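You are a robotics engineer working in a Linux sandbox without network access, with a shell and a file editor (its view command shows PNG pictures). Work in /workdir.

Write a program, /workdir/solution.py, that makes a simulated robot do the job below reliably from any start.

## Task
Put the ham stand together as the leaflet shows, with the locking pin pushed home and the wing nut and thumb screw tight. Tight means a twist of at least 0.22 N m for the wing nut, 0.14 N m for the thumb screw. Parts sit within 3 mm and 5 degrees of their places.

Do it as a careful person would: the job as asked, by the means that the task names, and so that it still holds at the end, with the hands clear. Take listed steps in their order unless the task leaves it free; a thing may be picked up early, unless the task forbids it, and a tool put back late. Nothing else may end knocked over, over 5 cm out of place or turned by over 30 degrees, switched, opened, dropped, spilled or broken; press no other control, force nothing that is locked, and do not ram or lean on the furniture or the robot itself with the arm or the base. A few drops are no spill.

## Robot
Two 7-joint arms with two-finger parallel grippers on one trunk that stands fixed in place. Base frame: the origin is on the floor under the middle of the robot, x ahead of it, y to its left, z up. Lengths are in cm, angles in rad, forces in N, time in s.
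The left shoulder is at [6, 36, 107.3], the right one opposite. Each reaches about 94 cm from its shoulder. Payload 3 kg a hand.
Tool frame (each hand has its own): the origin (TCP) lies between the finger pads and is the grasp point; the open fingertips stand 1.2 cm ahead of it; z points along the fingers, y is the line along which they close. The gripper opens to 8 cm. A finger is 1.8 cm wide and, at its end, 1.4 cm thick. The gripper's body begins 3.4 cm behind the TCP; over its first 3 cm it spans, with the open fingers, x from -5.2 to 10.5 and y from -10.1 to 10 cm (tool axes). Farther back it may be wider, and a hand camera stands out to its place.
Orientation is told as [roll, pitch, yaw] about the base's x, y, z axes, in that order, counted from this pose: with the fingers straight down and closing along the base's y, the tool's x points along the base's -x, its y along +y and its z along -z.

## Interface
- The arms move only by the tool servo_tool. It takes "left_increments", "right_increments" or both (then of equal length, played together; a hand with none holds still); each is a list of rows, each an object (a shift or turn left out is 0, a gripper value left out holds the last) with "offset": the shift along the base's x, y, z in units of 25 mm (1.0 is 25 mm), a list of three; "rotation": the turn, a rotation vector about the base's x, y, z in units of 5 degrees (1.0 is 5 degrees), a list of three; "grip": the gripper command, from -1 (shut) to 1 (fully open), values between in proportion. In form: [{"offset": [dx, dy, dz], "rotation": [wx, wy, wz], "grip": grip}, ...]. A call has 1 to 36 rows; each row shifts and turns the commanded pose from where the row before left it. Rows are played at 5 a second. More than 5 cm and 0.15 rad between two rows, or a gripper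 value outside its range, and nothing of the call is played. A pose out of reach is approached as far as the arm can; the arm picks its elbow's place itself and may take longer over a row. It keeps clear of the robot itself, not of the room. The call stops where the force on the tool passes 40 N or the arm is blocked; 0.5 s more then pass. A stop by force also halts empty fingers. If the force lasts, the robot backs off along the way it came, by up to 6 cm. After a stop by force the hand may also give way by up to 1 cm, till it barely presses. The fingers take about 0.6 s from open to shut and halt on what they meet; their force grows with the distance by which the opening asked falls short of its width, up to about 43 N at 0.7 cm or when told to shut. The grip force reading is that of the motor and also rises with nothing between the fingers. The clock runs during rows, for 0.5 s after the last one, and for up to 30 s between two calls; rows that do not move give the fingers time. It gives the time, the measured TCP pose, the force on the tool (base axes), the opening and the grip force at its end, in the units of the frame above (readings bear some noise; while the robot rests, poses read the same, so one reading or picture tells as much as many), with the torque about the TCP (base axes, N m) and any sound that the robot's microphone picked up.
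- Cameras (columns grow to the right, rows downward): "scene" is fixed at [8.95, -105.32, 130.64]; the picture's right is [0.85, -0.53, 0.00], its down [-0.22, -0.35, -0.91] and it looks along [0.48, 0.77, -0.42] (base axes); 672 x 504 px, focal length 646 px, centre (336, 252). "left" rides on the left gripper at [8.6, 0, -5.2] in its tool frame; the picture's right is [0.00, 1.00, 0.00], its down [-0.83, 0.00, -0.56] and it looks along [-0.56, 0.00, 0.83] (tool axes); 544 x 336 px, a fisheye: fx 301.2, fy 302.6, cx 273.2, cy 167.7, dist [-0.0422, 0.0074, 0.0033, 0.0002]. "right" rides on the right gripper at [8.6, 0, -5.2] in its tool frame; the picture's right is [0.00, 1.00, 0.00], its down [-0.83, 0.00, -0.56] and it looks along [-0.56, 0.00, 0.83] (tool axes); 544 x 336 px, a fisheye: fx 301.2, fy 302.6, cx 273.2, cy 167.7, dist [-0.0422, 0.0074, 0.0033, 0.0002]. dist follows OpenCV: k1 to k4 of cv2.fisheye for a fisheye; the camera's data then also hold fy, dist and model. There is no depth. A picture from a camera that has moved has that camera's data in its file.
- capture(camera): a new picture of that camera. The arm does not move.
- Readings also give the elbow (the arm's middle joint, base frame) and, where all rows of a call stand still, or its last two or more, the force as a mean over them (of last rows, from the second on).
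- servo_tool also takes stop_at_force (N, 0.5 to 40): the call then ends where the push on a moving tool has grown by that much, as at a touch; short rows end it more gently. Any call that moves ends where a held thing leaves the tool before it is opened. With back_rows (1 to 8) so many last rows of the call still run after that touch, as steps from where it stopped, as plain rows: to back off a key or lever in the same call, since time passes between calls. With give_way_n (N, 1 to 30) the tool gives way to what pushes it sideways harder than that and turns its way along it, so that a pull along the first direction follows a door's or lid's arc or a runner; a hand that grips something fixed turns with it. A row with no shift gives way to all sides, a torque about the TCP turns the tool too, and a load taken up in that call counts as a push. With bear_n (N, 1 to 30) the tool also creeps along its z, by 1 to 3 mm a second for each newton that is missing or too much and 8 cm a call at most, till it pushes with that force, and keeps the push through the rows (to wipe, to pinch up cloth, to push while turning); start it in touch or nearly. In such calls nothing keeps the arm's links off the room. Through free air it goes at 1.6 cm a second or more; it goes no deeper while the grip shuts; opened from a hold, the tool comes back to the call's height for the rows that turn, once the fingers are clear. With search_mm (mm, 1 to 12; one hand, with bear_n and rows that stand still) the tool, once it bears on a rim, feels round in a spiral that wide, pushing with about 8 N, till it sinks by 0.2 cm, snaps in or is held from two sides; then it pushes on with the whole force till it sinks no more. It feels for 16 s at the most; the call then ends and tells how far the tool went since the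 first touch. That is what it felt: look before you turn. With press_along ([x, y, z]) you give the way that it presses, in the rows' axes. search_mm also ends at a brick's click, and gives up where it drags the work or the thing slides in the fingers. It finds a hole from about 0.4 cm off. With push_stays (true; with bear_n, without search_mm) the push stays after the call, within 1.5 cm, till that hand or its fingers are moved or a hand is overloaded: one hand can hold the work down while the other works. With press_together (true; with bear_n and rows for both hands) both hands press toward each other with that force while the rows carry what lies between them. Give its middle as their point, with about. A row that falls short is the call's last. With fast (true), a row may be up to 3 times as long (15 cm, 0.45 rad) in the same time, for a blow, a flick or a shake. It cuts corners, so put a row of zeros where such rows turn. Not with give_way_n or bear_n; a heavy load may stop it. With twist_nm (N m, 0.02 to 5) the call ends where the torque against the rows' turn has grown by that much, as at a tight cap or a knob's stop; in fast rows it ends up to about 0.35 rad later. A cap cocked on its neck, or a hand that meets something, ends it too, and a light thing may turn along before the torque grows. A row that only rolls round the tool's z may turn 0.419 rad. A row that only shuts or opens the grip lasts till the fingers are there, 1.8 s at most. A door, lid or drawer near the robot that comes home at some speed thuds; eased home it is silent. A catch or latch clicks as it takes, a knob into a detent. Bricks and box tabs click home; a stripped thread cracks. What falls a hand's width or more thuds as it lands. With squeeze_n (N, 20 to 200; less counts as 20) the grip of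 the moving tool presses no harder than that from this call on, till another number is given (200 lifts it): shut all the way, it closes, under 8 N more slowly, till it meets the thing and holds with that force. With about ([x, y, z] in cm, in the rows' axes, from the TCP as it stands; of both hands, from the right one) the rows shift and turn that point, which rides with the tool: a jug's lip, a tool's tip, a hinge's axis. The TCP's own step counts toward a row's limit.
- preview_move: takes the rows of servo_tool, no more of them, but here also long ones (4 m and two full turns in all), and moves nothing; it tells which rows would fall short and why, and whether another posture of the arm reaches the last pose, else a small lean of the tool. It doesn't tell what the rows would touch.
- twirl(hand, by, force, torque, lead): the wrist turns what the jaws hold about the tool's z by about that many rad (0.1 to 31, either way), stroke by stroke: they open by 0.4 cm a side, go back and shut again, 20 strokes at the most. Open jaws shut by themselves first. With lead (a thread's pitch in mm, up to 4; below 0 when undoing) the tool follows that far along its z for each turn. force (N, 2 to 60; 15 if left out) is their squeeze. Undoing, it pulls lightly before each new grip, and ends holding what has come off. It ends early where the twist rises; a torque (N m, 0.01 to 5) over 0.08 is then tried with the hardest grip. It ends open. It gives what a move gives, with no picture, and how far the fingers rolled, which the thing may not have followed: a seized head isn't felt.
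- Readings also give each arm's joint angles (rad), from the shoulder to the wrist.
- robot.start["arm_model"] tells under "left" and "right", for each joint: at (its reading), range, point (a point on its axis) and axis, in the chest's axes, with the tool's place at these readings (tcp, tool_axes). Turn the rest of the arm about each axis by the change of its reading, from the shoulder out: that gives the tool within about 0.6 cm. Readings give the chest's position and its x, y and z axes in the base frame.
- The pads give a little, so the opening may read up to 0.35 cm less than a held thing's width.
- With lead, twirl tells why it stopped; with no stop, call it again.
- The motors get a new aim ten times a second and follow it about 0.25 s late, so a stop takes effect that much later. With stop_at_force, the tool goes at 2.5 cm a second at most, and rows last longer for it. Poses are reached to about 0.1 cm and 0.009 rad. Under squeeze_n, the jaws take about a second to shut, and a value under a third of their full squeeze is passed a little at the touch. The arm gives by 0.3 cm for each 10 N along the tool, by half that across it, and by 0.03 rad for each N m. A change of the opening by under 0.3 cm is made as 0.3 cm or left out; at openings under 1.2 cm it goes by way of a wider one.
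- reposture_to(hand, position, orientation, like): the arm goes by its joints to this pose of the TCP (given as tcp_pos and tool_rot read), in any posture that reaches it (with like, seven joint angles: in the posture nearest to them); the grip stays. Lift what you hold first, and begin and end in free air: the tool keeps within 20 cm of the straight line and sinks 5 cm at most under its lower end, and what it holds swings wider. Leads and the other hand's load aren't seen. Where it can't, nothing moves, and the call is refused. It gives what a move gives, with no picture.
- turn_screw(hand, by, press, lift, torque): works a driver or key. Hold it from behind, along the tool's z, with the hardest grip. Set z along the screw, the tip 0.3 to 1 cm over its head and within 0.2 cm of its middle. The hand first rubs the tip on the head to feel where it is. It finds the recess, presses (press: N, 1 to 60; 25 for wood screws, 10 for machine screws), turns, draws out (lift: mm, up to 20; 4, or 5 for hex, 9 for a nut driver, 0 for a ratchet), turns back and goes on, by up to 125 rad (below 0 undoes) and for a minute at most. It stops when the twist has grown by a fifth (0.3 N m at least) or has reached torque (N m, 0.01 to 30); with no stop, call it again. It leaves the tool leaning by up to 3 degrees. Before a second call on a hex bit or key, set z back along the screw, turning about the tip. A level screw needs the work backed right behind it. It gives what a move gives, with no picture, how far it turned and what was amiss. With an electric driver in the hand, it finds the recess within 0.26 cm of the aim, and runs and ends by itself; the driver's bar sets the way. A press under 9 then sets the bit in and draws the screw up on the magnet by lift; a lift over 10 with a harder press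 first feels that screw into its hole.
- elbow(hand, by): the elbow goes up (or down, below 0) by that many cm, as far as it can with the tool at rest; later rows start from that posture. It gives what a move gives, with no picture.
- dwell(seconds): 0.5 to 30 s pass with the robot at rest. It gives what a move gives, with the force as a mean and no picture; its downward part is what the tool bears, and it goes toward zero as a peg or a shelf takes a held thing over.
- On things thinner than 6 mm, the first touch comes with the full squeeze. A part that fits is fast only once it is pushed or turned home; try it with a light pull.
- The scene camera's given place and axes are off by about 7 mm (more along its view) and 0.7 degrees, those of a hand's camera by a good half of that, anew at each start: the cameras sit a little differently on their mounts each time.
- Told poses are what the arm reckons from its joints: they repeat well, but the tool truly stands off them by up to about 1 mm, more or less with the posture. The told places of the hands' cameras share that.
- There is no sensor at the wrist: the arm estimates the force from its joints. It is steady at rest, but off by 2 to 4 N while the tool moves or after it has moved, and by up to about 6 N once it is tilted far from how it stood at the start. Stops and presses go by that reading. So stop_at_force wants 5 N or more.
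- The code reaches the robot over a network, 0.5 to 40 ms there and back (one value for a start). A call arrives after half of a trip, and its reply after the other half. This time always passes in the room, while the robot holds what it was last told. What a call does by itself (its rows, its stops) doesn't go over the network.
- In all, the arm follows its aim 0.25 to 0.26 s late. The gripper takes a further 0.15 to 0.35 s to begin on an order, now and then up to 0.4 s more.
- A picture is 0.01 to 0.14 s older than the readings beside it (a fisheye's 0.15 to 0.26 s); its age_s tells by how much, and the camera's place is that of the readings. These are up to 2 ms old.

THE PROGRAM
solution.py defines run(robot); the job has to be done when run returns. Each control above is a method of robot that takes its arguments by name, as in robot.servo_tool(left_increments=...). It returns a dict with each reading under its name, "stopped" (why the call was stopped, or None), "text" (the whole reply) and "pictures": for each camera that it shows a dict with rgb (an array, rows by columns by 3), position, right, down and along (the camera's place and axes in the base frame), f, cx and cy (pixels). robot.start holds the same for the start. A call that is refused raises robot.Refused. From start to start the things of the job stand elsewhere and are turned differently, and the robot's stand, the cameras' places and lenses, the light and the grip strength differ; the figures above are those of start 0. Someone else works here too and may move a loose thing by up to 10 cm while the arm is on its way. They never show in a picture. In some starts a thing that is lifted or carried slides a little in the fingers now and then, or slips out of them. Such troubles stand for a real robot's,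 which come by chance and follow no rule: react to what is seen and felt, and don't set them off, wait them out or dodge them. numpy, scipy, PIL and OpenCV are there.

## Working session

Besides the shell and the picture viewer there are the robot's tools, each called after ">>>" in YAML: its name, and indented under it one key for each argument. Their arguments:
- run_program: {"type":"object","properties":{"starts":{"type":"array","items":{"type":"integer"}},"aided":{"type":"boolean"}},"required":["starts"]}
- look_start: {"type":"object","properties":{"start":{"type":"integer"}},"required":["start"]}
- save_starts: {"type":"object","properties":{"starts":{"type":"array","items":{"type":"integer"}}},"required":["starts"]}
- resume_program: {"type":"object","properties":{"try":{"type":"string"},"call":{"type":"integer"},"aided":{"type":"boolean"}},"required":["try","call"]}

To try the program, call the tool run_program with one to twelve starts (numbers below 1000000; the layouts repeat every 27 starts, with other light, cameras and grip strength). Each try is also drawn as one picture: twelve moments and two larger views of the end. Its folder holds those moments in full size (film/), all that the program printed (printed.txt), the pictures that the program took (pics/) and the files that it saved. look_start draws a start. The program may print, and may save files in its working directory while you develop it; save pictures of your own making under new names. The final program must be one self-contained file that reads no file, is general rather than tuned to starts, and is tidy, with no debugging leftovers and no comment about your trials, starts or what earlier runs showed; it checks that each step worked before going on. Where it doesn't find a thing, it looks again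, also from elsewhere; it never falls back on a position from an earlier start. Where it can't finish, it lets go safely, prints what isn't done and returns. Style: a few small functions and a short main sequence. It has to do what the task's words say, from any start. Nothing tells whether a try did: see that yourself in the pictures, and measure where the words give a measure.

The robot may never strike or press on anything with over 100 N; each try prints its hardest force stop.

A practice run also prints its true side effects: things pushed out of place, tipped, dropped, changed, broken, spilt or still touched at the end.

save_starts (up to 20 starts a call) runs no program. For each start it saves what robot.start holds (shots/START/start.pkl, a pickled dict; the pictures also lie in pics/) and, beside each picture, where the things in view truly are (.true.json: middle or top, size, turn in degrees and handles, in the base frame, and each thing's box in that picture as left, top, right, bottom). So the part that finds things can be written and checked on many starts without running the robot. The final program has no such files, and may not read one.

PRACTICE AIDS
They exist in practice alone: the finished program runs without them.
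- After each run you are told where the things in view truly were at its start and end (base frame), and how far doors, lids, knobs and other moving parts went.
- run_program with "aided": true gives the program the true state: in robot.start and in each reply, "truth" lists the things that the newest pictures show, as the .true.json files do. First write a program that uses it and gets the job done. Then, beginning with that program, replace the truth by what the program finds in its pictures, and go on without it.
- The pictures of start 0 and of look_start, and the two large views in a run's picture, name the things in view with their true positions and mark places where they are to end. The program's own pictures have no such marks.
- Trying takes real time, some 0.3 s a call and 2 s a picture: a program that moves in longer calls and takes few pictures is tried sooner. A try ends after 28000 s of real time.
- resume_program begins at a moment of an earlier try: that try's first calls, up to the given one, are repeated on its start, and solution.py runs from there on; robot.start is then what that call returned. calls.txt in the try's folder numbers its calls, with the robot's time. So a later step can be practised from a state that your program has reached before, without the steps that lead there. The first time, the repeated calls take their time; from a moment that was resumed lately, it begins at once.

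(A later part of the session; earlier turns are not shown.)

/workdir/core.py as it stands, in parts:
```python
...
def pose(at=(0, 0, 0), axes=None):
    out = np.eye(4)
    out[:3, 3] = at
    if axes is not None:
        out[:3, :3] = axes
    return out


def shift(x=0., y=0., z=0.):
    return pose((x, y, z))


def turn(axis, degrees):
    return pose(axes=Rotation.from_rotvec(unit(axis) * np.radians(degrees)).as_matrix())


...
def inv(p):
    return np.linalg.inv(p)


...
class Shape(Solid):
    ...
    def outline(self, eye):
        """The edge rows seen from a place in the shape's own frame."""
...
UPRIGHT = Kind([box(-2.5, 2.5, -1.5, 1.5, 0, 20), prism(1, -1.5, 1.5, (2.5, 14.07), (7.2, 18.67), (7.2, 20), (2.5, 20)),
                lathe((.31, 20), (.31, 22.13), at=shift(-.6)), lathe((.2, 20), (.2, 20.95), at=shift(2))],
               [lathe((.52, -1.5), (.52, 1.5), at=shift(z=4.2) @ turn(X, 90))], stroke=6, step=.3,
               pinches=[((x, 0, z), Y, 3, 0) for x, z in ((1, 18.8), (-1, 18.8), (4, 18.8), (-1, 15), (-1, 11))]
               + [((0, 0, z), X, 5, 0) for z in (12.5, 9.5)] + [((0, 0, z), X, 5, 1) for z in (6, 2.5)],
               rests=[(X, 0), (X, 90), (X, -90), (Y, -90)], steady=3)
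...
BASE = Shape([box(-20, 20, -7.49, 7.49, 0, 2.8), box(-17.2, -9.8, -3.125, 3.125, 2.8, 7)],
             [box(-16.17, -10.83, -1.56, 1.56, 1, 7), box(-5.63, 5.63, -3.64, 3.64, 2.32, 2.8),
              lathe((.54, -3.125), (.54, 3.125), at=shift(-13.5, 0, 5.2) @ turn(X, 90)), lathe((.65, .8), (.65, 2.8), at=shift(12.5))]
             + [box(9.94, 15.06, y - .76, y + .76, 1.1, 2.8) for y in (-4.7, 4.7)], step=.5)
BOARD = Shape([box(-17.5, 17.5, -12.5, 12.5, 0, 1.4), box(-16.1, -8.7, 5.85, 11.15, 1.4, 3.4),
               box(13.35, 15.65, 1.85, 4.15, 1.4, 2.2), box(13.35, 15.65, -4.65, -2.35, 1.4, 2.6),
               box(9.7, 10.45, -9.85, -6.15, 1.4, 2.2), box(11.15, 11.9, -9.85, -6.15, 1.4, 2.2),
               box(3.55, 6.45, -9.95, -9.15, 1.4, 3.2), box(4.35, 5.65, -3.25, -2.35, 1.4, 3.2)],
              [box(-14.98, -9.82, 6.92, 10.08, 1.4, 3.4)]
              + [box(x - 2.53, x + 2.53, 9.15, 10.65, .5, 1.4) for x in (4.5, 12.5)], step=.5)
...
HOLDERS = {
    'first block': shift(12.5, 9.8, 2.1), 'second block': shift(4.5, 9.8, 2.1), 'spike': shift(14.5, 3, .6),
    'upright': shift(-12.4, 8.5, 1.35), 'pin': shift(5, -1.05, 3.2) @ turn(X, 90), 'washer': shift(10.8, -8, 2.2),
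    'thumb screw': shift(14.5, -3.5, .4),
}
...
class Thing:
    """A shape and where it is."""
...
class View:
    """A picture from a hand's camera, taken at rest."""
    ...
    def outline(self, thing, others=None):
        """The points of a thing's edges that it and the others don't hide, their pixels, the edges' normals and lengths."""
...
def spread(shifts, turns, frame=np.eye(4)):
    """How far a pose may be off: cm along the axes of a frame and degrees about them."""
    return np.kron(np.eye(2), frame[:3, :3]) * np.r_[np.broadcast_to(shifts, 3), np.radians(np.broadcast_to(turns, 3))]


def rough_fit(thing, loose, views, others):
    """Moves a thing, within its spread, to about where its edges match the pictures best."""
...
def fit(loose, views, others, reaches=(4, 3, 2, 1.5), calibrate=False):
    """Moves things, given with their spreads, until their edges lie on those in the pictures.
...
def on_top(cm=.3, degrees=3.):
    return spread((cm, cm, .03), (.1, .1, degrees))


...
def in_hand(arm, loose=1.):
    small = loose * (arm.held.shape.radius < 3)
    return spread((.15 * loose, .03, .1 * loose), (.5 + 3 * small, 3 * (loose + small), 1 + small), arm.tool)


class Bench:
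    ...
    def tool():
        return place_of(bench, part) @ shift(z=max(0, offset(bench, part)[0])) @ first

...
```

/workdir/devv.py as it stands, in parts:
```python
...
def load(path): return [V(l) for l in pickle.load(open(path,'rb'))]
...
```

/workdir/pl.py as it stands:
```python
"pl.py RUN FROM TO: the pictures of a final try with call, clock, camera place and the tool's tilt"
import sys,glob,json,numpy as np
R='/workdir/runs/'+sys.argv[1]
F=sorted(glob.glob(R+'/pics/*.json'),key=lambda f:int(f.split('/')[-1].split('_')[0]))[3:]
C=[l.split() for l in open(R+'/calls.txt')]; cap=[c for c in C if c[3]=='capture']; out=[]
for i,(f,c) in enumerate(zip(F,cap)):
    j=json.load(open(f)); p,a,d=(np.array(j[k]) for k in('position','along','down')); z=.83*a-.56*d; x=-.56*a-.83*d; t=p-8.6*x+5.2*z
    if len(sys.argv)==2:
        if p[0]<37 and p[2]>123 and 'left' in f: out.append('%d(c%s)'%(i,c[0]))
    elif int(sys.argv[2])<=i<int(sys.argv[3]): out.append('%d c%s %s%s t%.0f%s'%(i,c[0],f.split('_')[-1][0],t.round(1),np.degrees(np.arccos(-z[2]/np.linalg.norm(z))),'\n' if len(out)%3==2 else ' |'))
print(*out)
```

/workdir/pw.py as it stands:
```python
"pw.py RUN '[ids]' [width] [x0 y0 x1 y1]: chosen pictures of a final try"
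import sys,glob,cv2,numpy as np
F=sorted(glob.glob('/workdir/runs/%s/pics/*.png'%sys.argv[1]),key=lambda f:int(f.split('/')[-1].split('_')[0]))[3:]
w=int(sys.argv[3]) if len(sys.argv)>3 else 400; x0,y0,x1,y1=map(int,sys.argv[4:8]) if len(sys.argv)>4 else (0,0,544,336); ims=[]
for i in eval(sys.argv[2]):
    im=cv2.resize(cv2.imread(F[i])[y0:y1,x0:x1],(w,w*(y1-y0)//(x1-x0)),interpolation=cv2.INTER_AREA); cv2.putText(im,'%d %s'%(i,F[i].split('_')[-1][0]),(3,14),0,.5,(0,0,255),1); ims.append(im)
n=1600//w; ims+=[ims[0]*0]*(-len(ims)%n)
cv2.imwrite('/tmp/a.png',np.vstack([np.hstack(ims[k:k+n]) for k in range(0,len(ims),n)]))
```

View /tmp/a.png

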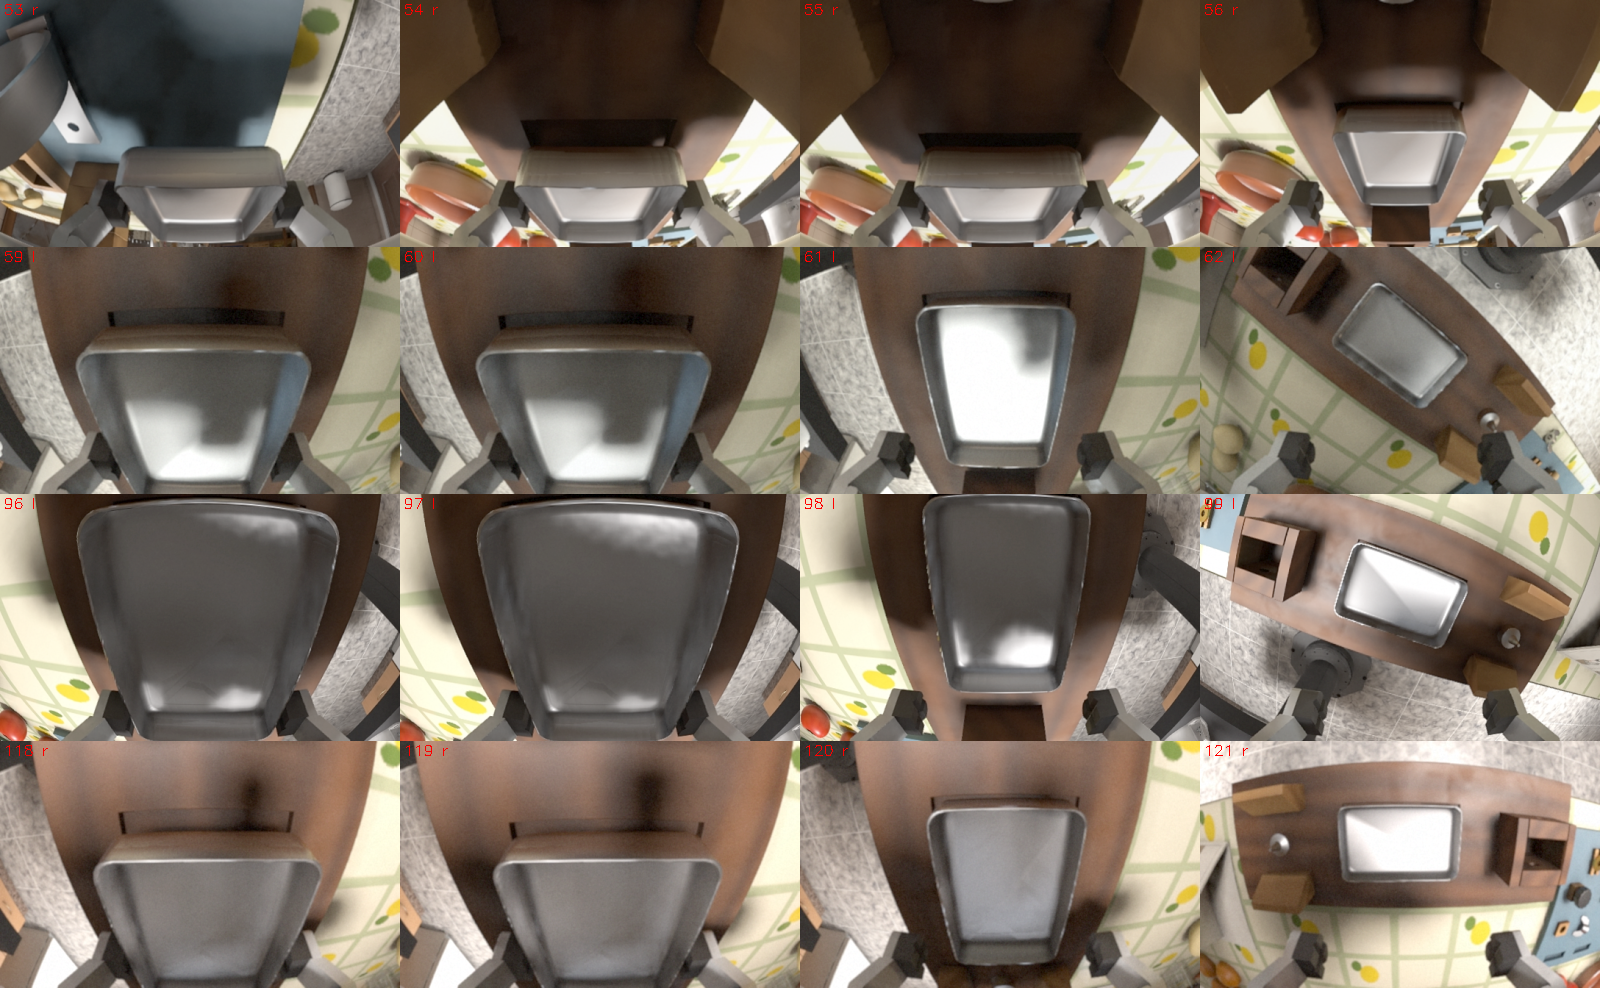

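```bash
cd /workdir; for r in runs/039_start* runs/037_start* runs/036_start*; do echo -n "${r:5:3}/${r:14} "; sed -n '/INSTALL dish/,/INSTALL upright/p' $r/trace.txt | grep -E "bear|inspected|Trouble|lowered|fit@inspect.*dish" | sed -E 's/^ *[0-9]+ +[0-9]+ +[0-9]+ +//; s/\[\[.*\]\]//; s/ +/ /g; s/fit@inspect v[0-9]+ dish//; s/(left|right)//' | tr '\n' ';' | cut -c1-420; echo; done
```

```text
039/217 lowered [0. 0. 0.] [0. 0. 0.]; 0.52 d[-0.05 -0.06 0.06] [ 0.2 0.1 -0.1] e[-0. -0. 0.1];inspected [0.08 0.24 0.23];

039/221 bear  5 [ 0.06 -0.06 -0.08] [ 0.4 -0.2 0.1] [0.47 0.08 0.85];[220 servo_tool] the  tool went since the first touch: [0.08, 0.1, -0.39] | stopped in row 2 (right hand): it sank and bears again, or is held from two sides; the commanded pose is now the measured one;bear  6 3 [ 0.05 0.12 -0.38] [-2.1 2.3 0.7] [-0.02 0.03 2.41];lowered [0. 0. 0.] [0. 0. 0.]; 0.58 d[ 0.04 -0.01 0.08] [ 0.7 -0.8 -0.2] e[-0. -0. 0.1];inspect

039/223 bear  5 [ 0.05 -0.01 -0.48] [ 0. -0.3 0.1] [0.06 0.03 0.51];lowered [0. 0. 0.] [0. 0. 0.]; 0.55 d[-0.02 -0.02 0.04] [0.3 0.1 0.1] e[ 0. -0.1 0.1];inspected [0.06 0.03 0.41];

039/225 bear  5 [ 0.01 0.04 -0.01] [-0.1 -0.1 0.1] [0.22 0.08 0.25];bear  6 3 [-0.11 -0.1 0.02] [-0.1 0.7 0. ] [0.23 0.23 0.51];lowered [0. 0. 0.] [0. 0. 0.]; 0.53 d[-0.11 -0.1 0.18] [ 1. -0.1 -0.7] e[ 0. -0. 0.]; 0.50 d[-0.03 -0.04 0.11] [ 1.4 -0.8 0.4] e[-0. -0.1 0.1]; 0.52 d[ 0. -0.01 0.01] [ 0.1 -0.4 -0. ] e[-0. -0.1 0.1];Trouble: the dish is not in its place;

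039/226 lowered [0. 0. 0.] [0. 0. 0.]; 0.58 d[ 0.04 0.03 -0.06] [-1.3 -0.7 0.4] e[ 0. -0. -0.];inspected [-0.01 0.08 1.63];

039/227 bear  5 [ 0.03 0.03 -0.05] [-0.5 -0.3 -0. ] [0.44 0.04 0.34];[225 servo_tool] the  tool went since the first touch: [-0.1, 0.03, -0.44] | stopped in row 2 (right hand): it sank and bears again, or is held from two sides; the commanded pose is now the measured one;bear  6 3 [-0.08 0.02 -0.44] [ 2.3 -0.4 -0.5] [0.14 0.13 2.24];lowered [0. 0. 0.] [0. 0. 0.]; 0.56 d[-0.08 -0.13 0.05] [0.4 0.2 0.3] e[0. 0.1 0.1];inspected

039/229 Trouble: the hand met something on its way to the dish;bear  5 [ 0. -0.01 -0.01] [-0. -0.2 -0. ] [0.44 0.01 0.4 ];bear  6 3 [-0.82 0.25 -0.03] [-0. 0.1 0.4] [0.41 0.83 0.57];lowered [0. 0. 0.] [0. 0. 0.]; 0.27 d[0. 0. 0.] [0. 0. 0.] e[ 0.8 -0.2 -0.3]; 0.29 d[-0.05 0.18 0.28] [2.1 0.7 0.4] e[ 0.7 -0. 0. ]; 0.28 d[0. 0. 0.] [0. 0. 0.] e[ 0.7 -0. 0. ];Trouble: the dish is not in its place;bear  5 [ 0.07 -0.04 -0.44] [-0

039/231 bear  5 [ 0.01 0.03 -0.02] [-0.4 0. 0.1] [0.42 0.08 0.41];[207 servo_tool] the  tool went since the first touch: [-0.16, 0.14, -0.47] | stopped in row 2 (right hand): it sank and bears again, or is held from two sides; the commanded pose is now the measured one;bear  6 3 [-0.14 0.12 -0.45] [-1.6 -1.4 -1.2] [-0.12 0.13 2.19];lowered [0. 0. 0.] [0. 0. 0.]; 0.51 d[-0. -0.04 0.07] [ 0.8 -0.8 -0.4] e[ 0. -0. 0.1];inspecte

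039/232 Trouble: the base is not where it was;bear  5 [ 0.05 -0.01 -0.17] [ 0.3 -0.3 0.1] [0.12 0.11 0.53];lowered [0. 0. 0.] [0. 0. 0.]; 0.60 d[0.07 0.05 0.01] [-0.1 -1. 0.1] e[-0.1 -0.1 0. ];inspected [0.02 0.09 1.04];

039/233 bear  5 [ 0.02 -0.01 -0.08] [-0.5 -0.2 0.3] [0.13 0.09 0.32];lowered [0. 0. 0.] [0. 0. 0.]; 0.53 d[0.09 0.02 0.07] [ 0.1 -0.1 -0. ] e[0.1 0.1 0.1];inspected [0.04 0.07 0.12];

039/236 bear  5 [-0.04 -0.01 -0.03] [-0.2 -0.5 0. ] [0.2 0.03 0.65];bear  6 3 [-0.21 -0.12 -0.11] [-1.9 0.1 0.7] [-0. 0.29 1.89];lowered [0. 0. 0.] [0. 0. 0.]; 0.57 d[-0.18 -0.11 0.01] [ 0.2 -1.4 0.1] e[-0. -0. 0.];inspected [0. 0.13 1.43];

039/242 lowered [0. 0. 0.] [0. 0. 0.]; 0.42 d[ 0.03 -0.04 0.1 ] [ 0.6 -0.9 -0.4] e[ 0. -0.2 0.1];inspected [0.12 0.04 1.12];

037/170 bear  5 [ 0.01 -0.01 -0.02] [-0.2 -0.3 0. ] [0.43 0.04 0.57];[265 servo_tool] the  tool went since the first touch: [-0.16, 0.09, -0.48] | stopped in row 2 (right hand): it sank and bears again, or is held from two sides; the commanded pose is now the measured one;bear  6 3 [-0.15 0.12 -0.48] [ 2. -0.4 0.4] [0.07 0.23 1.86];lowered [0. 0. 0.] [0. 0. 0.]; 0.51 d[-0.09 -0.03 0.04] [1.3 0.5 0.3] e[-0. 0.1 0.1];inspected

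037/176 lowered [0. 0. 0.] [0. 0. 0.]; 0.57 d[-0.02 -0.04 0.02] [ 0. -0.1 -0.3] e[-0. 0.1 0.1];inspected [0.05 0.03 0.23];

037/185 Trouble: the hand met something on its way to the dish;

037/186 bear  5 [ 0.01 -0.03 -0.01] [-0.1 0. -0. ] [0.36 0.03 0.31];[316 servo_tool] the  tool went since the first touch: [0.08, 0.23, -0.46] | stopped in row 2 (right hand): it sank and bears again, or is held from two sides; the commanded pose is now the measured one;bear  6 3 [ 0.09 0.25 -0.44] [2.1 0.1 0.1] [0.04 0.32 2.27];lowered [0. 0. 0.] [0. 0. 0.]; 0.57 d[ 0.05 -0.16 -0.03] [-0.2 0.7 0.2] e[-0. -0.1 -0. ];inspecte

036/143 
036/154 lowered [0. 0. 0.] [0. 0. 0.]; 0.59 d[-0. 0.02 0.03] [-0.2 -1.1 -0.1] e[-0. 0. 0.1];inspected [0.05 0.12 1.16];

036/156 bear  5 [ 0. -0.02 -0.31] [0. 0. 0.1] [0.1 0.03 0.22];lowered [0. 0. 0.] [0. 0. 0.]; 0.51 d[0.01 0.09 0.07] [-0.5 -0.2 0.4] e[-0. -0.1 0.1];inspected [0.05 0.07 0.61];

036/159 Trouble: the dish has slipped out;Trouble: the dish is not in sight;Trouble: the dish is not in sight;Trouble: the dish is not in sight;
```

```bash
cd /workdir; cat > pf.py <<'EOF'
"views from a final try's pictures"
import glob,json,cv2,numpy as np,types
from core import *
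class A: pass
MOUNT=pose((8.6,0,-5.2),Rotation.from_matrix(np.c_[(0,1,0),(-.83,0,-.56),(-.56,0,.83)]).as_matrix())
ARMS={}
def pview(run,i,width=8):
    f=sorted(glob.glob('/workdir/runs/%s/pics/*.png'%run),key=lambda f:int(f.split('/')[-1].split('_')[0]))[3:][i]
    j=json.load(open(f[:-3]+'json')); j['rgb']=cv2.imread(f)[...,::-1]; side=f.split('_')[-1][:-4]
    a=ARMS.setdefault(side,A()); a.side=side; a.width=width; a.mount=getattr(a,'mount',MOUNT); a.note=lambda r:r
    a.tool=pose(j['position'],Rotation.from_matrix(np.c_[j['right'],j['down'],j['along']]).as_matrix())@inv(MOUNT)
    a.robot=types.SimpleNamespace(dwell=lambda **k:0,capture=lambda **k:{'pictures':{side:j}})
    return View(a)
def draw(v,things):
    im=np.ascontiguousarray(v.lens['rgb'][...,::-1]); im=cv2.resize(np.uint8(255*(im/255)**.7),None,fx=1.45,fy=1.45)
    for t in things:
        for p in v.outline(t,things)[1]: cv2.circle(im,tuple(int(x) for x in (p+.5)*1.45),1,(0,255,0),-1)
    return im
EOF
cat > x24.py <<'EOF'
from pf import *
R='040_start255'
B=Thing('base',BASE,shift(74.7,-20.3,80)@turn(Z,-89)); D=Thing('board',BOARD,shift(76.5,22,80)@turn(Z,-90))
vs=[pview(R,i) for i in range(73,77)]
print(fit({D:on_top(.1,.2)},vs,[D],(14,10,7,5,3,2,1.5,1.5),calibrate=True))
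U=Thing('u',UPRIGHT,D.pose@HOLDERS['upright']); v=pview(R,91,5); print(fit({U:on_top(.2,1)},[v],[U]), (inv(v.tool)@U.pose).round(2))
hold=turn(X,7)@inv(v.tool@shift(z=5.5))@U.pose; ims=[]
for i in (92,93,94):
    v=pview(R,i,3); best=[]
    for dz in np.arange(-2,2.1,.5):
      for sk in (-7,7):
        U.pose=v.tool@turn(X,sk-7)@shift(z=dz)@hold; L=spread((.3,.3,.3),(1,3,1),v.tool); rough_fit(U,L,[v],[]); best.append((fit({U:L},[v],[])[0],U.pose))
    s,U.pose=max(best,key=first_of); h=inv(v.tool)@U.pose; print(i,round(s,2),'tcp in part',inv(h)[:3,3].round(2),'axis',h[:3,2].round(3),'bottom',U.pose[:3,3].round(2)); ims.append(draw(v,[U]))
cv2.imwrite('/tmp/a.png',np.hstack(ims[:2]))
EOF
OMP_NUM_THREADS=1 python x24.py
```

```text
[0.49359893]
[0.54546033] [[ 1.000e+00  0.000e+00 -1.000e-02 -8.800e-01]
 [ 0.000e+00 -9.900e-01 -1.200e-01  2.300e+00]
 [-1.000e-02  1.200e-01 -9.900e-01  2.452e+01]
 [ 0.000e+00  0.000e+00  0.000e+00  1.000e+00]]
92 0.46 tcp in part [ 1.   -0.2  20.66] axis [-0.    -0.212 -0.977] bottom [83.4  34.46 83.52]
93 0.44 tcp in part [ 0.74 -0.05 19.82] axis [ 0.008 -0.234 -0.972] bottom [73.51 -4.64 86.13]
94 0.47 tcp in part [ 0.71 -0.07 17.01] axis [ 0.031 -0.235 -0.972] bottom [72.97 -5.17 87.19]
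```

View /tmp/a.png

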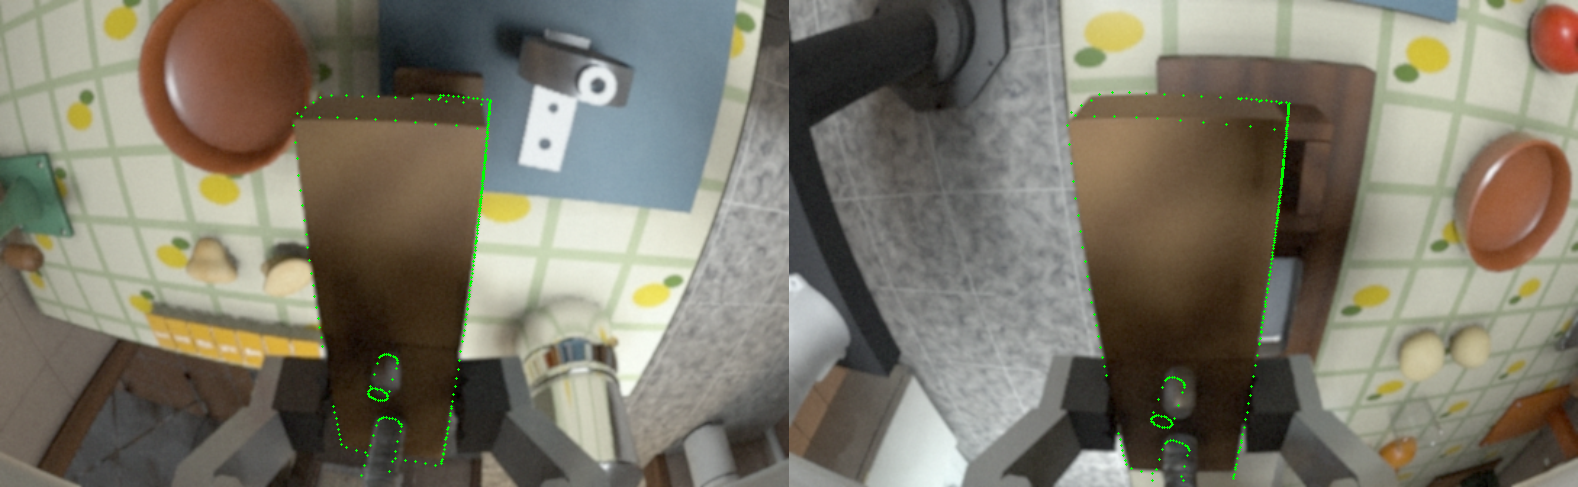

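```bash
cd /workdir; python - <<'EOF'
s=open('x24.py').read()
s=s[:s.index('hold=turn')]+'''ims=[]
for i in (92,93,94):
    v=pview(R,i,3); best=[]
    for z in np.arange(18.5,21.6,1):
      for sk in (-14,-7,0,7,14):
        U.pose=v.tool@turn(X,180+sk)@shift(-.9,0,-z); L=spread((.3,.1,.5),(3,3,1),v.tool); rough_fit(U,L,[v],[]); best.append((fit({U:L},[v],[])[0],U.pose))
    for s,U.pose in sorted(best,key=first_of)[-3:]:
        h=inv(v.tool)@U.pose; print(i,round(s,2),'tcp in part',inv(h)[:3,3].round(2),'axis',h[:3,2].round(3),'bottom',U.pose[:3,3].round(2))
    ims.append(draw(v,[U]))
cv2.imwrite('/tmp/a.png',np.hstack(ims[:2]))
'''
open('x24.py','w').write(s)
EOF
OMP_NUM_THREADS=1 python x24.py | tail -9; grep -h -A3 "pick upright" runs/039_start*/trace.txt | grep -E "pick|held|refit" | sed -E 's/^ *[0-9]+ +[0-9]+ +[0-9]+ +//; s/ +/ /g' | cut -c1-150 | head -20
```

```text
92 0.46 tcp in part [ 1.07 -0.12 20.82] axis [-0.001 -0.121 -0.993] bottom [85.22 34.51 83.3 ]
92 0.46 tcp in part [ 0.98  0.29 20.66] axis [-0.002  0.25  -0.968] bottom [92.37 34.39 84.81]
92 0.46 tcp in part [ 0.98  0.29 20.65] axis [-0.002  0.25  -0.968] bottom [92.37 34.4  84.81]
93 0.43 tcp in part [ 0.69 -0.06 19.88] axis [-0.    -0.234 -0.972] bottom [73.51 -4.42 86.06]
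93 0.43 tcp in part [ 0.77 -0.   20.08] axis [ 0.003  0.005 -1.   ] bottom [68.82 -4.57 85.32]
93 0.43 tcp in part [ 0.77 -0.   20.07] axis [ 0.004  0.001 -1.   ] bottom [68.9  -4.6  85.33]
94 0.42 tcp in part [ 7.80e-01 -1.00e-02  2.01e+01] axis [ 0.001 -0.035 -0.999] bottom [69.76 -4.75 83.61]
94 0.42 tcp in part [7.700e-01 2.000e-02 2.011e+01] axis [-0.001  0.025 -1.   ] bottom [68.57 -4.7  83.57]
94 0.43 tcp in part [ 0.77  0.   20.09] axis [ 0.005  0.001 -1.   ] bottom [69.05 -4.82 83.6 ]
pick upright right cost 2.1 w3.00 at [ 4.28 0. 19.08] z [-0.71 0. -0.71] to [ 70. -20. 81.]
fit@refit_held v63 upright 0.61 d[-0.02 0.06 -0.01] [0.6 0. 0.2] e[-0. 0. 0.]
pick upright left cost 0.8 w3.00 at [-1.1 0. 19.19] z [ 0.26 0. -0.97] to [ 69. -12. 81.]
fit@refit_held v47 upright 0.62 d[ 0. -0.02 0.02] [ 0. -0. -0.1] e[ 0. -0. 0.1]
pick upright left cost 3.2 w3.00 at [-1. 0. 19.2] z [ 0. 0. -1.] to [63. 7. 81.]
fit@refit_held v52 upright 0.65 d[ 0.02 -0.08 0. ] [ 0.2 -0. -0.2] e[ 0.1 -0.1 -0. ]
pick upright right cost 0.6 w3.00 at [ 4. 0. 19.2] z [ 0. 0. -1.] to [ 72. -21. 81.]
fit@refit_held v57 upright 0.56 d[0.01 0.02 0.03] [-0. -0. 0.2] e[ 0.1 -0. -0. ]
pick upright left cost 2.0 w3.00 at [-1.28 0. 19.08] z [ 0.71 0. -0.71] to [ 71. -14. 81.]
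fit@refit_held v167 upright 0.59 d[0. 0.01 0.01] [-0.2 -0.2 -0.1] e[0. 0. 0.1]
pick upright left cost 0.8 w3.00 at [-1.1 0. 19.19] z [ 0.26 0. -0.97] to [73. -2. 81.]
fit@refit_held v67 upright 0.63 d[ 0. -0.02 0.01] [-0. 0. -0.1] e[ 0. -0.1 0. ]
pick upright left cost 1.5 w3.00 at [-1.1 0. 19.19] z [ 0.26 0. -0.97] to [ 72. -11. 81.]
fit@refit_held v47 upright 0.63 d[-0. -0.03 -0.01] [-0. 0.2 0.1] e[ 0. -0. -0.]
pick upright left cost 0.6 w3.00 at [ 4. 0. 19.2] z [ 0. 0. -1.] to [66. 0. 81.]
fit@refit_held v94 upright 0.49 d[-0.01 0.04 0.02] [-0.1 -0. -0.2] e[0. 0.1 0. ]
pick upright left cost 2.3 w3.00 at [-1.2 0. 19.15] z [ 0.5 0. -0.87] to [ 70. -15. 81.]
fit@refit_held v47 upright 0.49 d[-0.01 0. -0.03] [-0.1 -0. -0.1] e[-0. -0. -0.]
pick upright left cost 0.8 w3.00 at [-1.1 0. 19.19] z [ 0.26 0. -0.97] to [72. -8. 81.]
fit@refit_held v73 upright 0.60 d[-0.01 -0.04 0.08] [0.3 0.2 0.1] e[ 0. -0.1 -0.1]
```

```bash
cd /workdir; python - <<'EOF'
s=open('x24.py').read()
s=s[:s.index('ims=[]')]+'''
v=pview(R,92,3); arm=v.arm; arm.held=U; ims=[]
for loose in (.3,1.2,4):
    U.pose=v.tool@turn(X,180)@shift(-1,0,-19.2); L=in_hand(arm,loose); rough_fit(U,L,[v],[D]); s=fit({U:L},[v],[D])[0]
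    h=inv(v.tool)@U.pose; print(loose,round(s,2),'tcp in part',inv(h)[:3,3].round(2),'axis',h[:3,2].round(3),v.outline(U,[D])[3].sum()); ims.append(draw(v,[U]))
cv2.imwrite('/tmp/a.png',np.hstack(ims[::2]))
'''
open('x25.py','w').write(s)
EOF
OMP_NUM_THREADS=1 python x25.py | tail -3; grep -h "fit@refit_held" runs/03[4-9]_start*/trace.txt | awk '{ if ($7+0<0.42 && $6!="thumb") print }' | sed -E 's/^ *[0-9]+ +[0-9]+ +[0-9]+ +//; s/ +/ /g' | grep -E "upright|dish|collar|block" | cut -c1-120 | head -30
```

```text
0.3 0.13 tcp in part [ 0.98 -0.06 19.18] axis [-0.002 -0.008 -1.   ] 1043.409109613116
1.2 0.15 tcp in part [ 0.59 -0.09 19.07] axis [ 0.03  -0.009 -0.999] 1024.6333956710187
4 0.33 tcp in part [ 1.010e+00 -1.000e-02  2.079e+01] axis [ 0.009 -0.004 -1.   ] 1045.7919747237133
fit@refit_held v37 first block 0.48 d[ 0.03 0.01 -0.01] [-0.3 0. -0.5] e[ 0.1 -0. 0. ]
fit@refit_held v37 first block 0.48 d[0. 0. 0.] [0. 0. 0.] e[ 0.1 -0. 0. ]
fit@refit_held v37 first block 0.48 d[0. 0. 0.] [0. 0. 0.] e[ 0.1 -0. 0. ]
fit@refit_held v38 first block 0.48 d[-0.03 -0.01 -0.01] [-0. -0.1 0.3] e[-0.1 -0. 0.1]
fit@refit_held v38 first block 0.48 d[0. 0. 0.] [0. 0. 0.] e[-0.1 -0. 0.1]
fit@refit_held v38 first block 0.48 d[0. 0. 0.] [0. 0. 0.] e[-0.1 -0. 0.1]
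fit@refit_held v39 first block 0.51 d[-0. 0.01 -0. ] [-0.4 0.2 0.4] e[-0.1 -0.1 0.1]
fit@refit_held v39 first block 0.50 d[0. 0. 0.] [0. 0. 0.] e[-0.1 -0.1 0.1]
fit@refit_held v39 first block 0.51 d[0. 0. 0.] [0. 0. 0.] e[-0.1 -0.1 0.1]
fit@refit_held v42 second block 0.57 d[ 0.03 -0. 0.01] [ 0. -0. -0.1] e[0. 0. 0.]
fit@refit_held v42 second block 0.56 d[0. 0. 0.] [0. 0. 0.] e[0. 0. 0.]
fit@refit_held v42 second block 0.56 d[0. 0. 0.] [0. 0. 0.] e[0. 0. 0.]
fit@refit_held v43 second block 0.50 d[ 0.03 -0. 0.02] [ 0. -0.1 0.6] e[ 0.1 -0. 0. ]
fit@refit_held v43 second block 0.49 d[0. 0. 0.] [0. 0. 0.] e[ 0.1 -0. 0. ]
fit@refit_held v43 second block 0.49 d[0. 0. 0.] [0. 0. 0.] e[ 0.1 -0. 0. ]
fit@refit_held v44 second block 0.48 d[-0.02 0. -0.01] [ 0. 0.6 -0.3] e[ 0.1 -0. 0. ]
fit@refit_held v44 second block 0.45 d[0. 0. 0.] [0. 0. 0.] e[ 0.1 -0. 0. ]
fit@refit_held v44 second block 0.46 d[0. 0. 0.] [0. 0. 0.] e[ 0.1 -0. 0. ]
fit@refit_held v52 dish 0.40 d[0. 0.01 0.06] [-0. -0.1 0.2] e[-0.1 0. 0.1]
fit@refit_held v52 dish 0.40 d[0. 0. 0.] [0. 0. 0.] e[-0.1 0. 0.1]
fit@refit_held v52 dish 0.38 d[0. 0. 0.] [0. 0. 0.] e[-0.1 0. 0.1]
fit@refit_held v53 dish 0.33 d[-0.01 0. 0.06] [-0.6 -0.2 0.2] e[-0. -0.1 0. ]
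fit@refit_held v53 dish 0.36 d[0. 0. 0.] [0. 0. 0.] e[-0. -0.1 0. ]
fit@refit_held v53 dish 0.35 d[0. 0. 0.] [0. 0. 0.] e[-0. -0.1 0. ]
fit@refit_held v54 dish 0.34 d[-0. 0.02 0.02] [ 0. -0.1 0.1] e[-0. -0.1 0.1]
fit@refit_held v54 dish 0.34 d[0. 0. 0.] [0. 0. 0.] e[-0. -0.1 0.1]
fit@refit_held v54 dish 0.35 d[0. 0. 0.] [0. 0. 0.] e[-0. -0.1 0.1]
fit@refit_held v39 first block 0.51 d[0.03 0. 0.02] [0.2 0.7 0.3] e[ 0.1 -0.1 0. ]
fit@refit_held v39 first block 0.51 d[0. 0. 0.] [0. 0. 0.] e[ 0.1 -0.1 0. ]
fit@refit_held v39 first block 0.51 d[0. 0. 0.] [0. 0. 0.] e[ 0.1 -0.1 0. ]
```

```bash
cd /workdir; python pl.py 040_start262 55 64;  sed -n '262,285p' runs/040_start262/calls.txt | awk '{printf "%s:%.1f%s ",$1,$2-p,substr($4,1,1); p=$2}'; echo; python pl.py 040_start253 121 137; python pl.py 040_start253 150 156; python pl.py 040_start253 168 178; python pl.py 040_start261 81 88
```

```text
55 c239 r[ 66.1 -30.2  87.4] t15 | 56 c242 r[ 66.3 -30.2  86.4] t16 | 57 c249 r[ 67.4 -30.3  88.2] t15
 58 c254 l[68.8 32.4 86.7] t1 | 59 c265 l[68.7 32.4 86.8] t1 | 60 c268 l[68.8 32.4 86.6] t2
 61 c271 l[68.8 32.4 84.1] t1 | 62 c277 l[68.8 32.5 86.6] t1 | 63 c285 l[ 44.   21.7 120. ] t0

262:520.8s 263:1.7s 264:1.0d 265:0.1c 266:8.1s 267:1.0d 268:0.1c 269:2.2s 270:1.0d 271:0.0c 272:1.3s 273:1.7s 274:1.4s 275:1.5s 276:1.0d 277:0.1c 278:1.0s 279:1.9s 280:5.5s 281:2.4r 282:3.4s 283:3.0s 284:1.1d 285:0.0c 
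121 c591 r[63.4 16.2 86.9] t0 | 122 c604 r[63.4 16.3 86.6] t0 | 123 c607 r[ 72.9  -1.  105.6] t0
 124 c610 r[ 73.   -0.9 104.8] t0 | 125 c620 r[ 72.9  -0.8 106. ] t0 | 126 c625 l[62.9 26.5 86.7] t15
 127 c638 l[62.9 27.4 86.9] t15 | 128 c641 l[ 73.   -0.8 106.3] t15 | 129 c644 l[ 73.   -0.8 105.4] t15
 130 c655 l[7.320e+01 1.000e-01 1.077e+02] t15 | 131 c660 r[ 73.   -0.8 107.5] t0 | 132 c727 r[ 72.9  -0.8 107.1] t1
 133 c731 r[ 72.8  -0.7 106.7] t0 | 134 c748 r[ 72.9  -0.5 107.1] t1 | 135 c751 r[ 70.    0.4 111.8] t15
 136 c761 l[ 44.   21.8 119.9] t0 |
150 c816 r[ 72.9  -7.  114.1] t43 | 151 c819 r[ 72.9  -7.2 113. ] t42 | 152 c829 r[56.9  9.2 85.5] t53
 153 c832 r[57.   9.3 82.8] t52 | 154 c838 r[55.1 11.5 83.8] t53 | 155 c845 l[ 44.   23.1 119.9] t0

168 c888 r[ 69.2   2.9 111.3] t30 | 169 c891 r[ 70.9  -0.4 112.5] t15 | 170 c895 r[56.4 10.3 85.4] t19
 171 c905 r[57.2  9.3 85.3] t19 | 172 c908 r[ 72.9  -7.2 113.8] t75 | 173 c911 r[ 73.   -7.1 112.9] t76
 174 c921 r[ 72.9 -10.6 111.7] t75 | 175 c925 r[ 73.   -6.7 114.1] t0 | 176 c947 r[ 72.8  -6.9 113.9] t1
 177 c951 l[ 44.   26.9 119.9] t0 |
81 c439 r[55.4 -0.5 90.1] t0 | 82 c442 r[57.3 -1.8 90.1] t0 | 83 c447 r[56.4 -1.8 86.4] t7
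 84 c457 r[56.1 -1.9 86.5] t7 | 85 c461 r[ 64.6 -13.9 105.7] t89 | 86 c464 r[ 64.5 -13.9 104.9] t89
 87 c478 l[ 43.9  26.7 119.9] t0 |
```

```bash
cd /workdir; sed -n '457,478p' runs/040_start261/calls.txt | awk '{printf "%s:%.1f%s ",$1,$2-p,substr($4,1,1); p=$2}'; echo; python pl.py 040_start261 97 122; python pw.py 040_start261 "[83,84,85,86,87,97,98,99]" 400; cp /tmp/a.png /tmp/b1.png; python pw.py 040_start253 "[148,149,150,151,153,154,172,173]" 400;  python -c "
import cv2,numpy as np
cv2.imwrite('/tmp/a.png',np.uint8(255*(np.vstack([cv2.imread('/tmp/%s.png'%n) for n in('b1','a')])/255)**.7))"
```

```text
457:836.6c 458:10.1s 459:0.7s 460:1.0d 461:0.0c 462:1.2s 463:1.0d 464:0.0c 465:1.1s 466:0.7s 467:0.7s 468:0.8s 469:0.7s 470:0.7s 471:1.1s 472:1.3s 473:1.9s 474:7.3s 475:3.0s 476:3.4s 477:1.0d 478:0.0c 
97 c510 r[ 68.1 -14.6 111.3] t15 | 98 c513 r[ 63.8 -13.5 112. ] t0 | 99 c516 r[ 64.5 -14.8 114.7] t0
 100 c519 r[72.5 -4.7 89.5] t30 | 101 c523 r[74.9 -6.6 88.1] t30 | 102 c526 r[ 78.  -14.   92.6] t30
 103 c529 r[74.2 -4.  89.5] t30 | 104 c532 r[75.  -6.6 87.9] t30 | 105 c535 r[ 78.  -14.   92.6] t30
 106 c539 r[ 51.5 -31.7  87.4] t15 | 107 c542 r[ 52.2 -35.   90.8] t0 | 108 c545 r[ 50.5 -35.2  88.1] t0
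 109 c549 r[ 83.5 -30.6  89.7] t30 | 110 c552 r[ 83.2 -30.5  89.7] t30 | 111 c555 r[ 83.4 -30.   93. ] t15
 112 c558 r[79.6  0.8 89.5] t30 | 113 c561 r[79.7  0.8 89.6] t30 | 114 c564 r[79.2 -0.9 92.8] t15
 115 c567 r[ 67.6 -13.5 110.7] t15 | 116 c570 r[ 64.2 -14.2 111.2] t0 | 117 c574 r[ 64.7 -14.8 107.5] t0
 118 c643 r[ 64.7 -14.8 107.2] t0 | 119 c647 r[ 64.2 -14.2 106.8] t10 | 120 c682 r[ 64.5 -14.  107.2] t10
 121 c687 l[ 64.6 -14.1 106.6] t10 |
```

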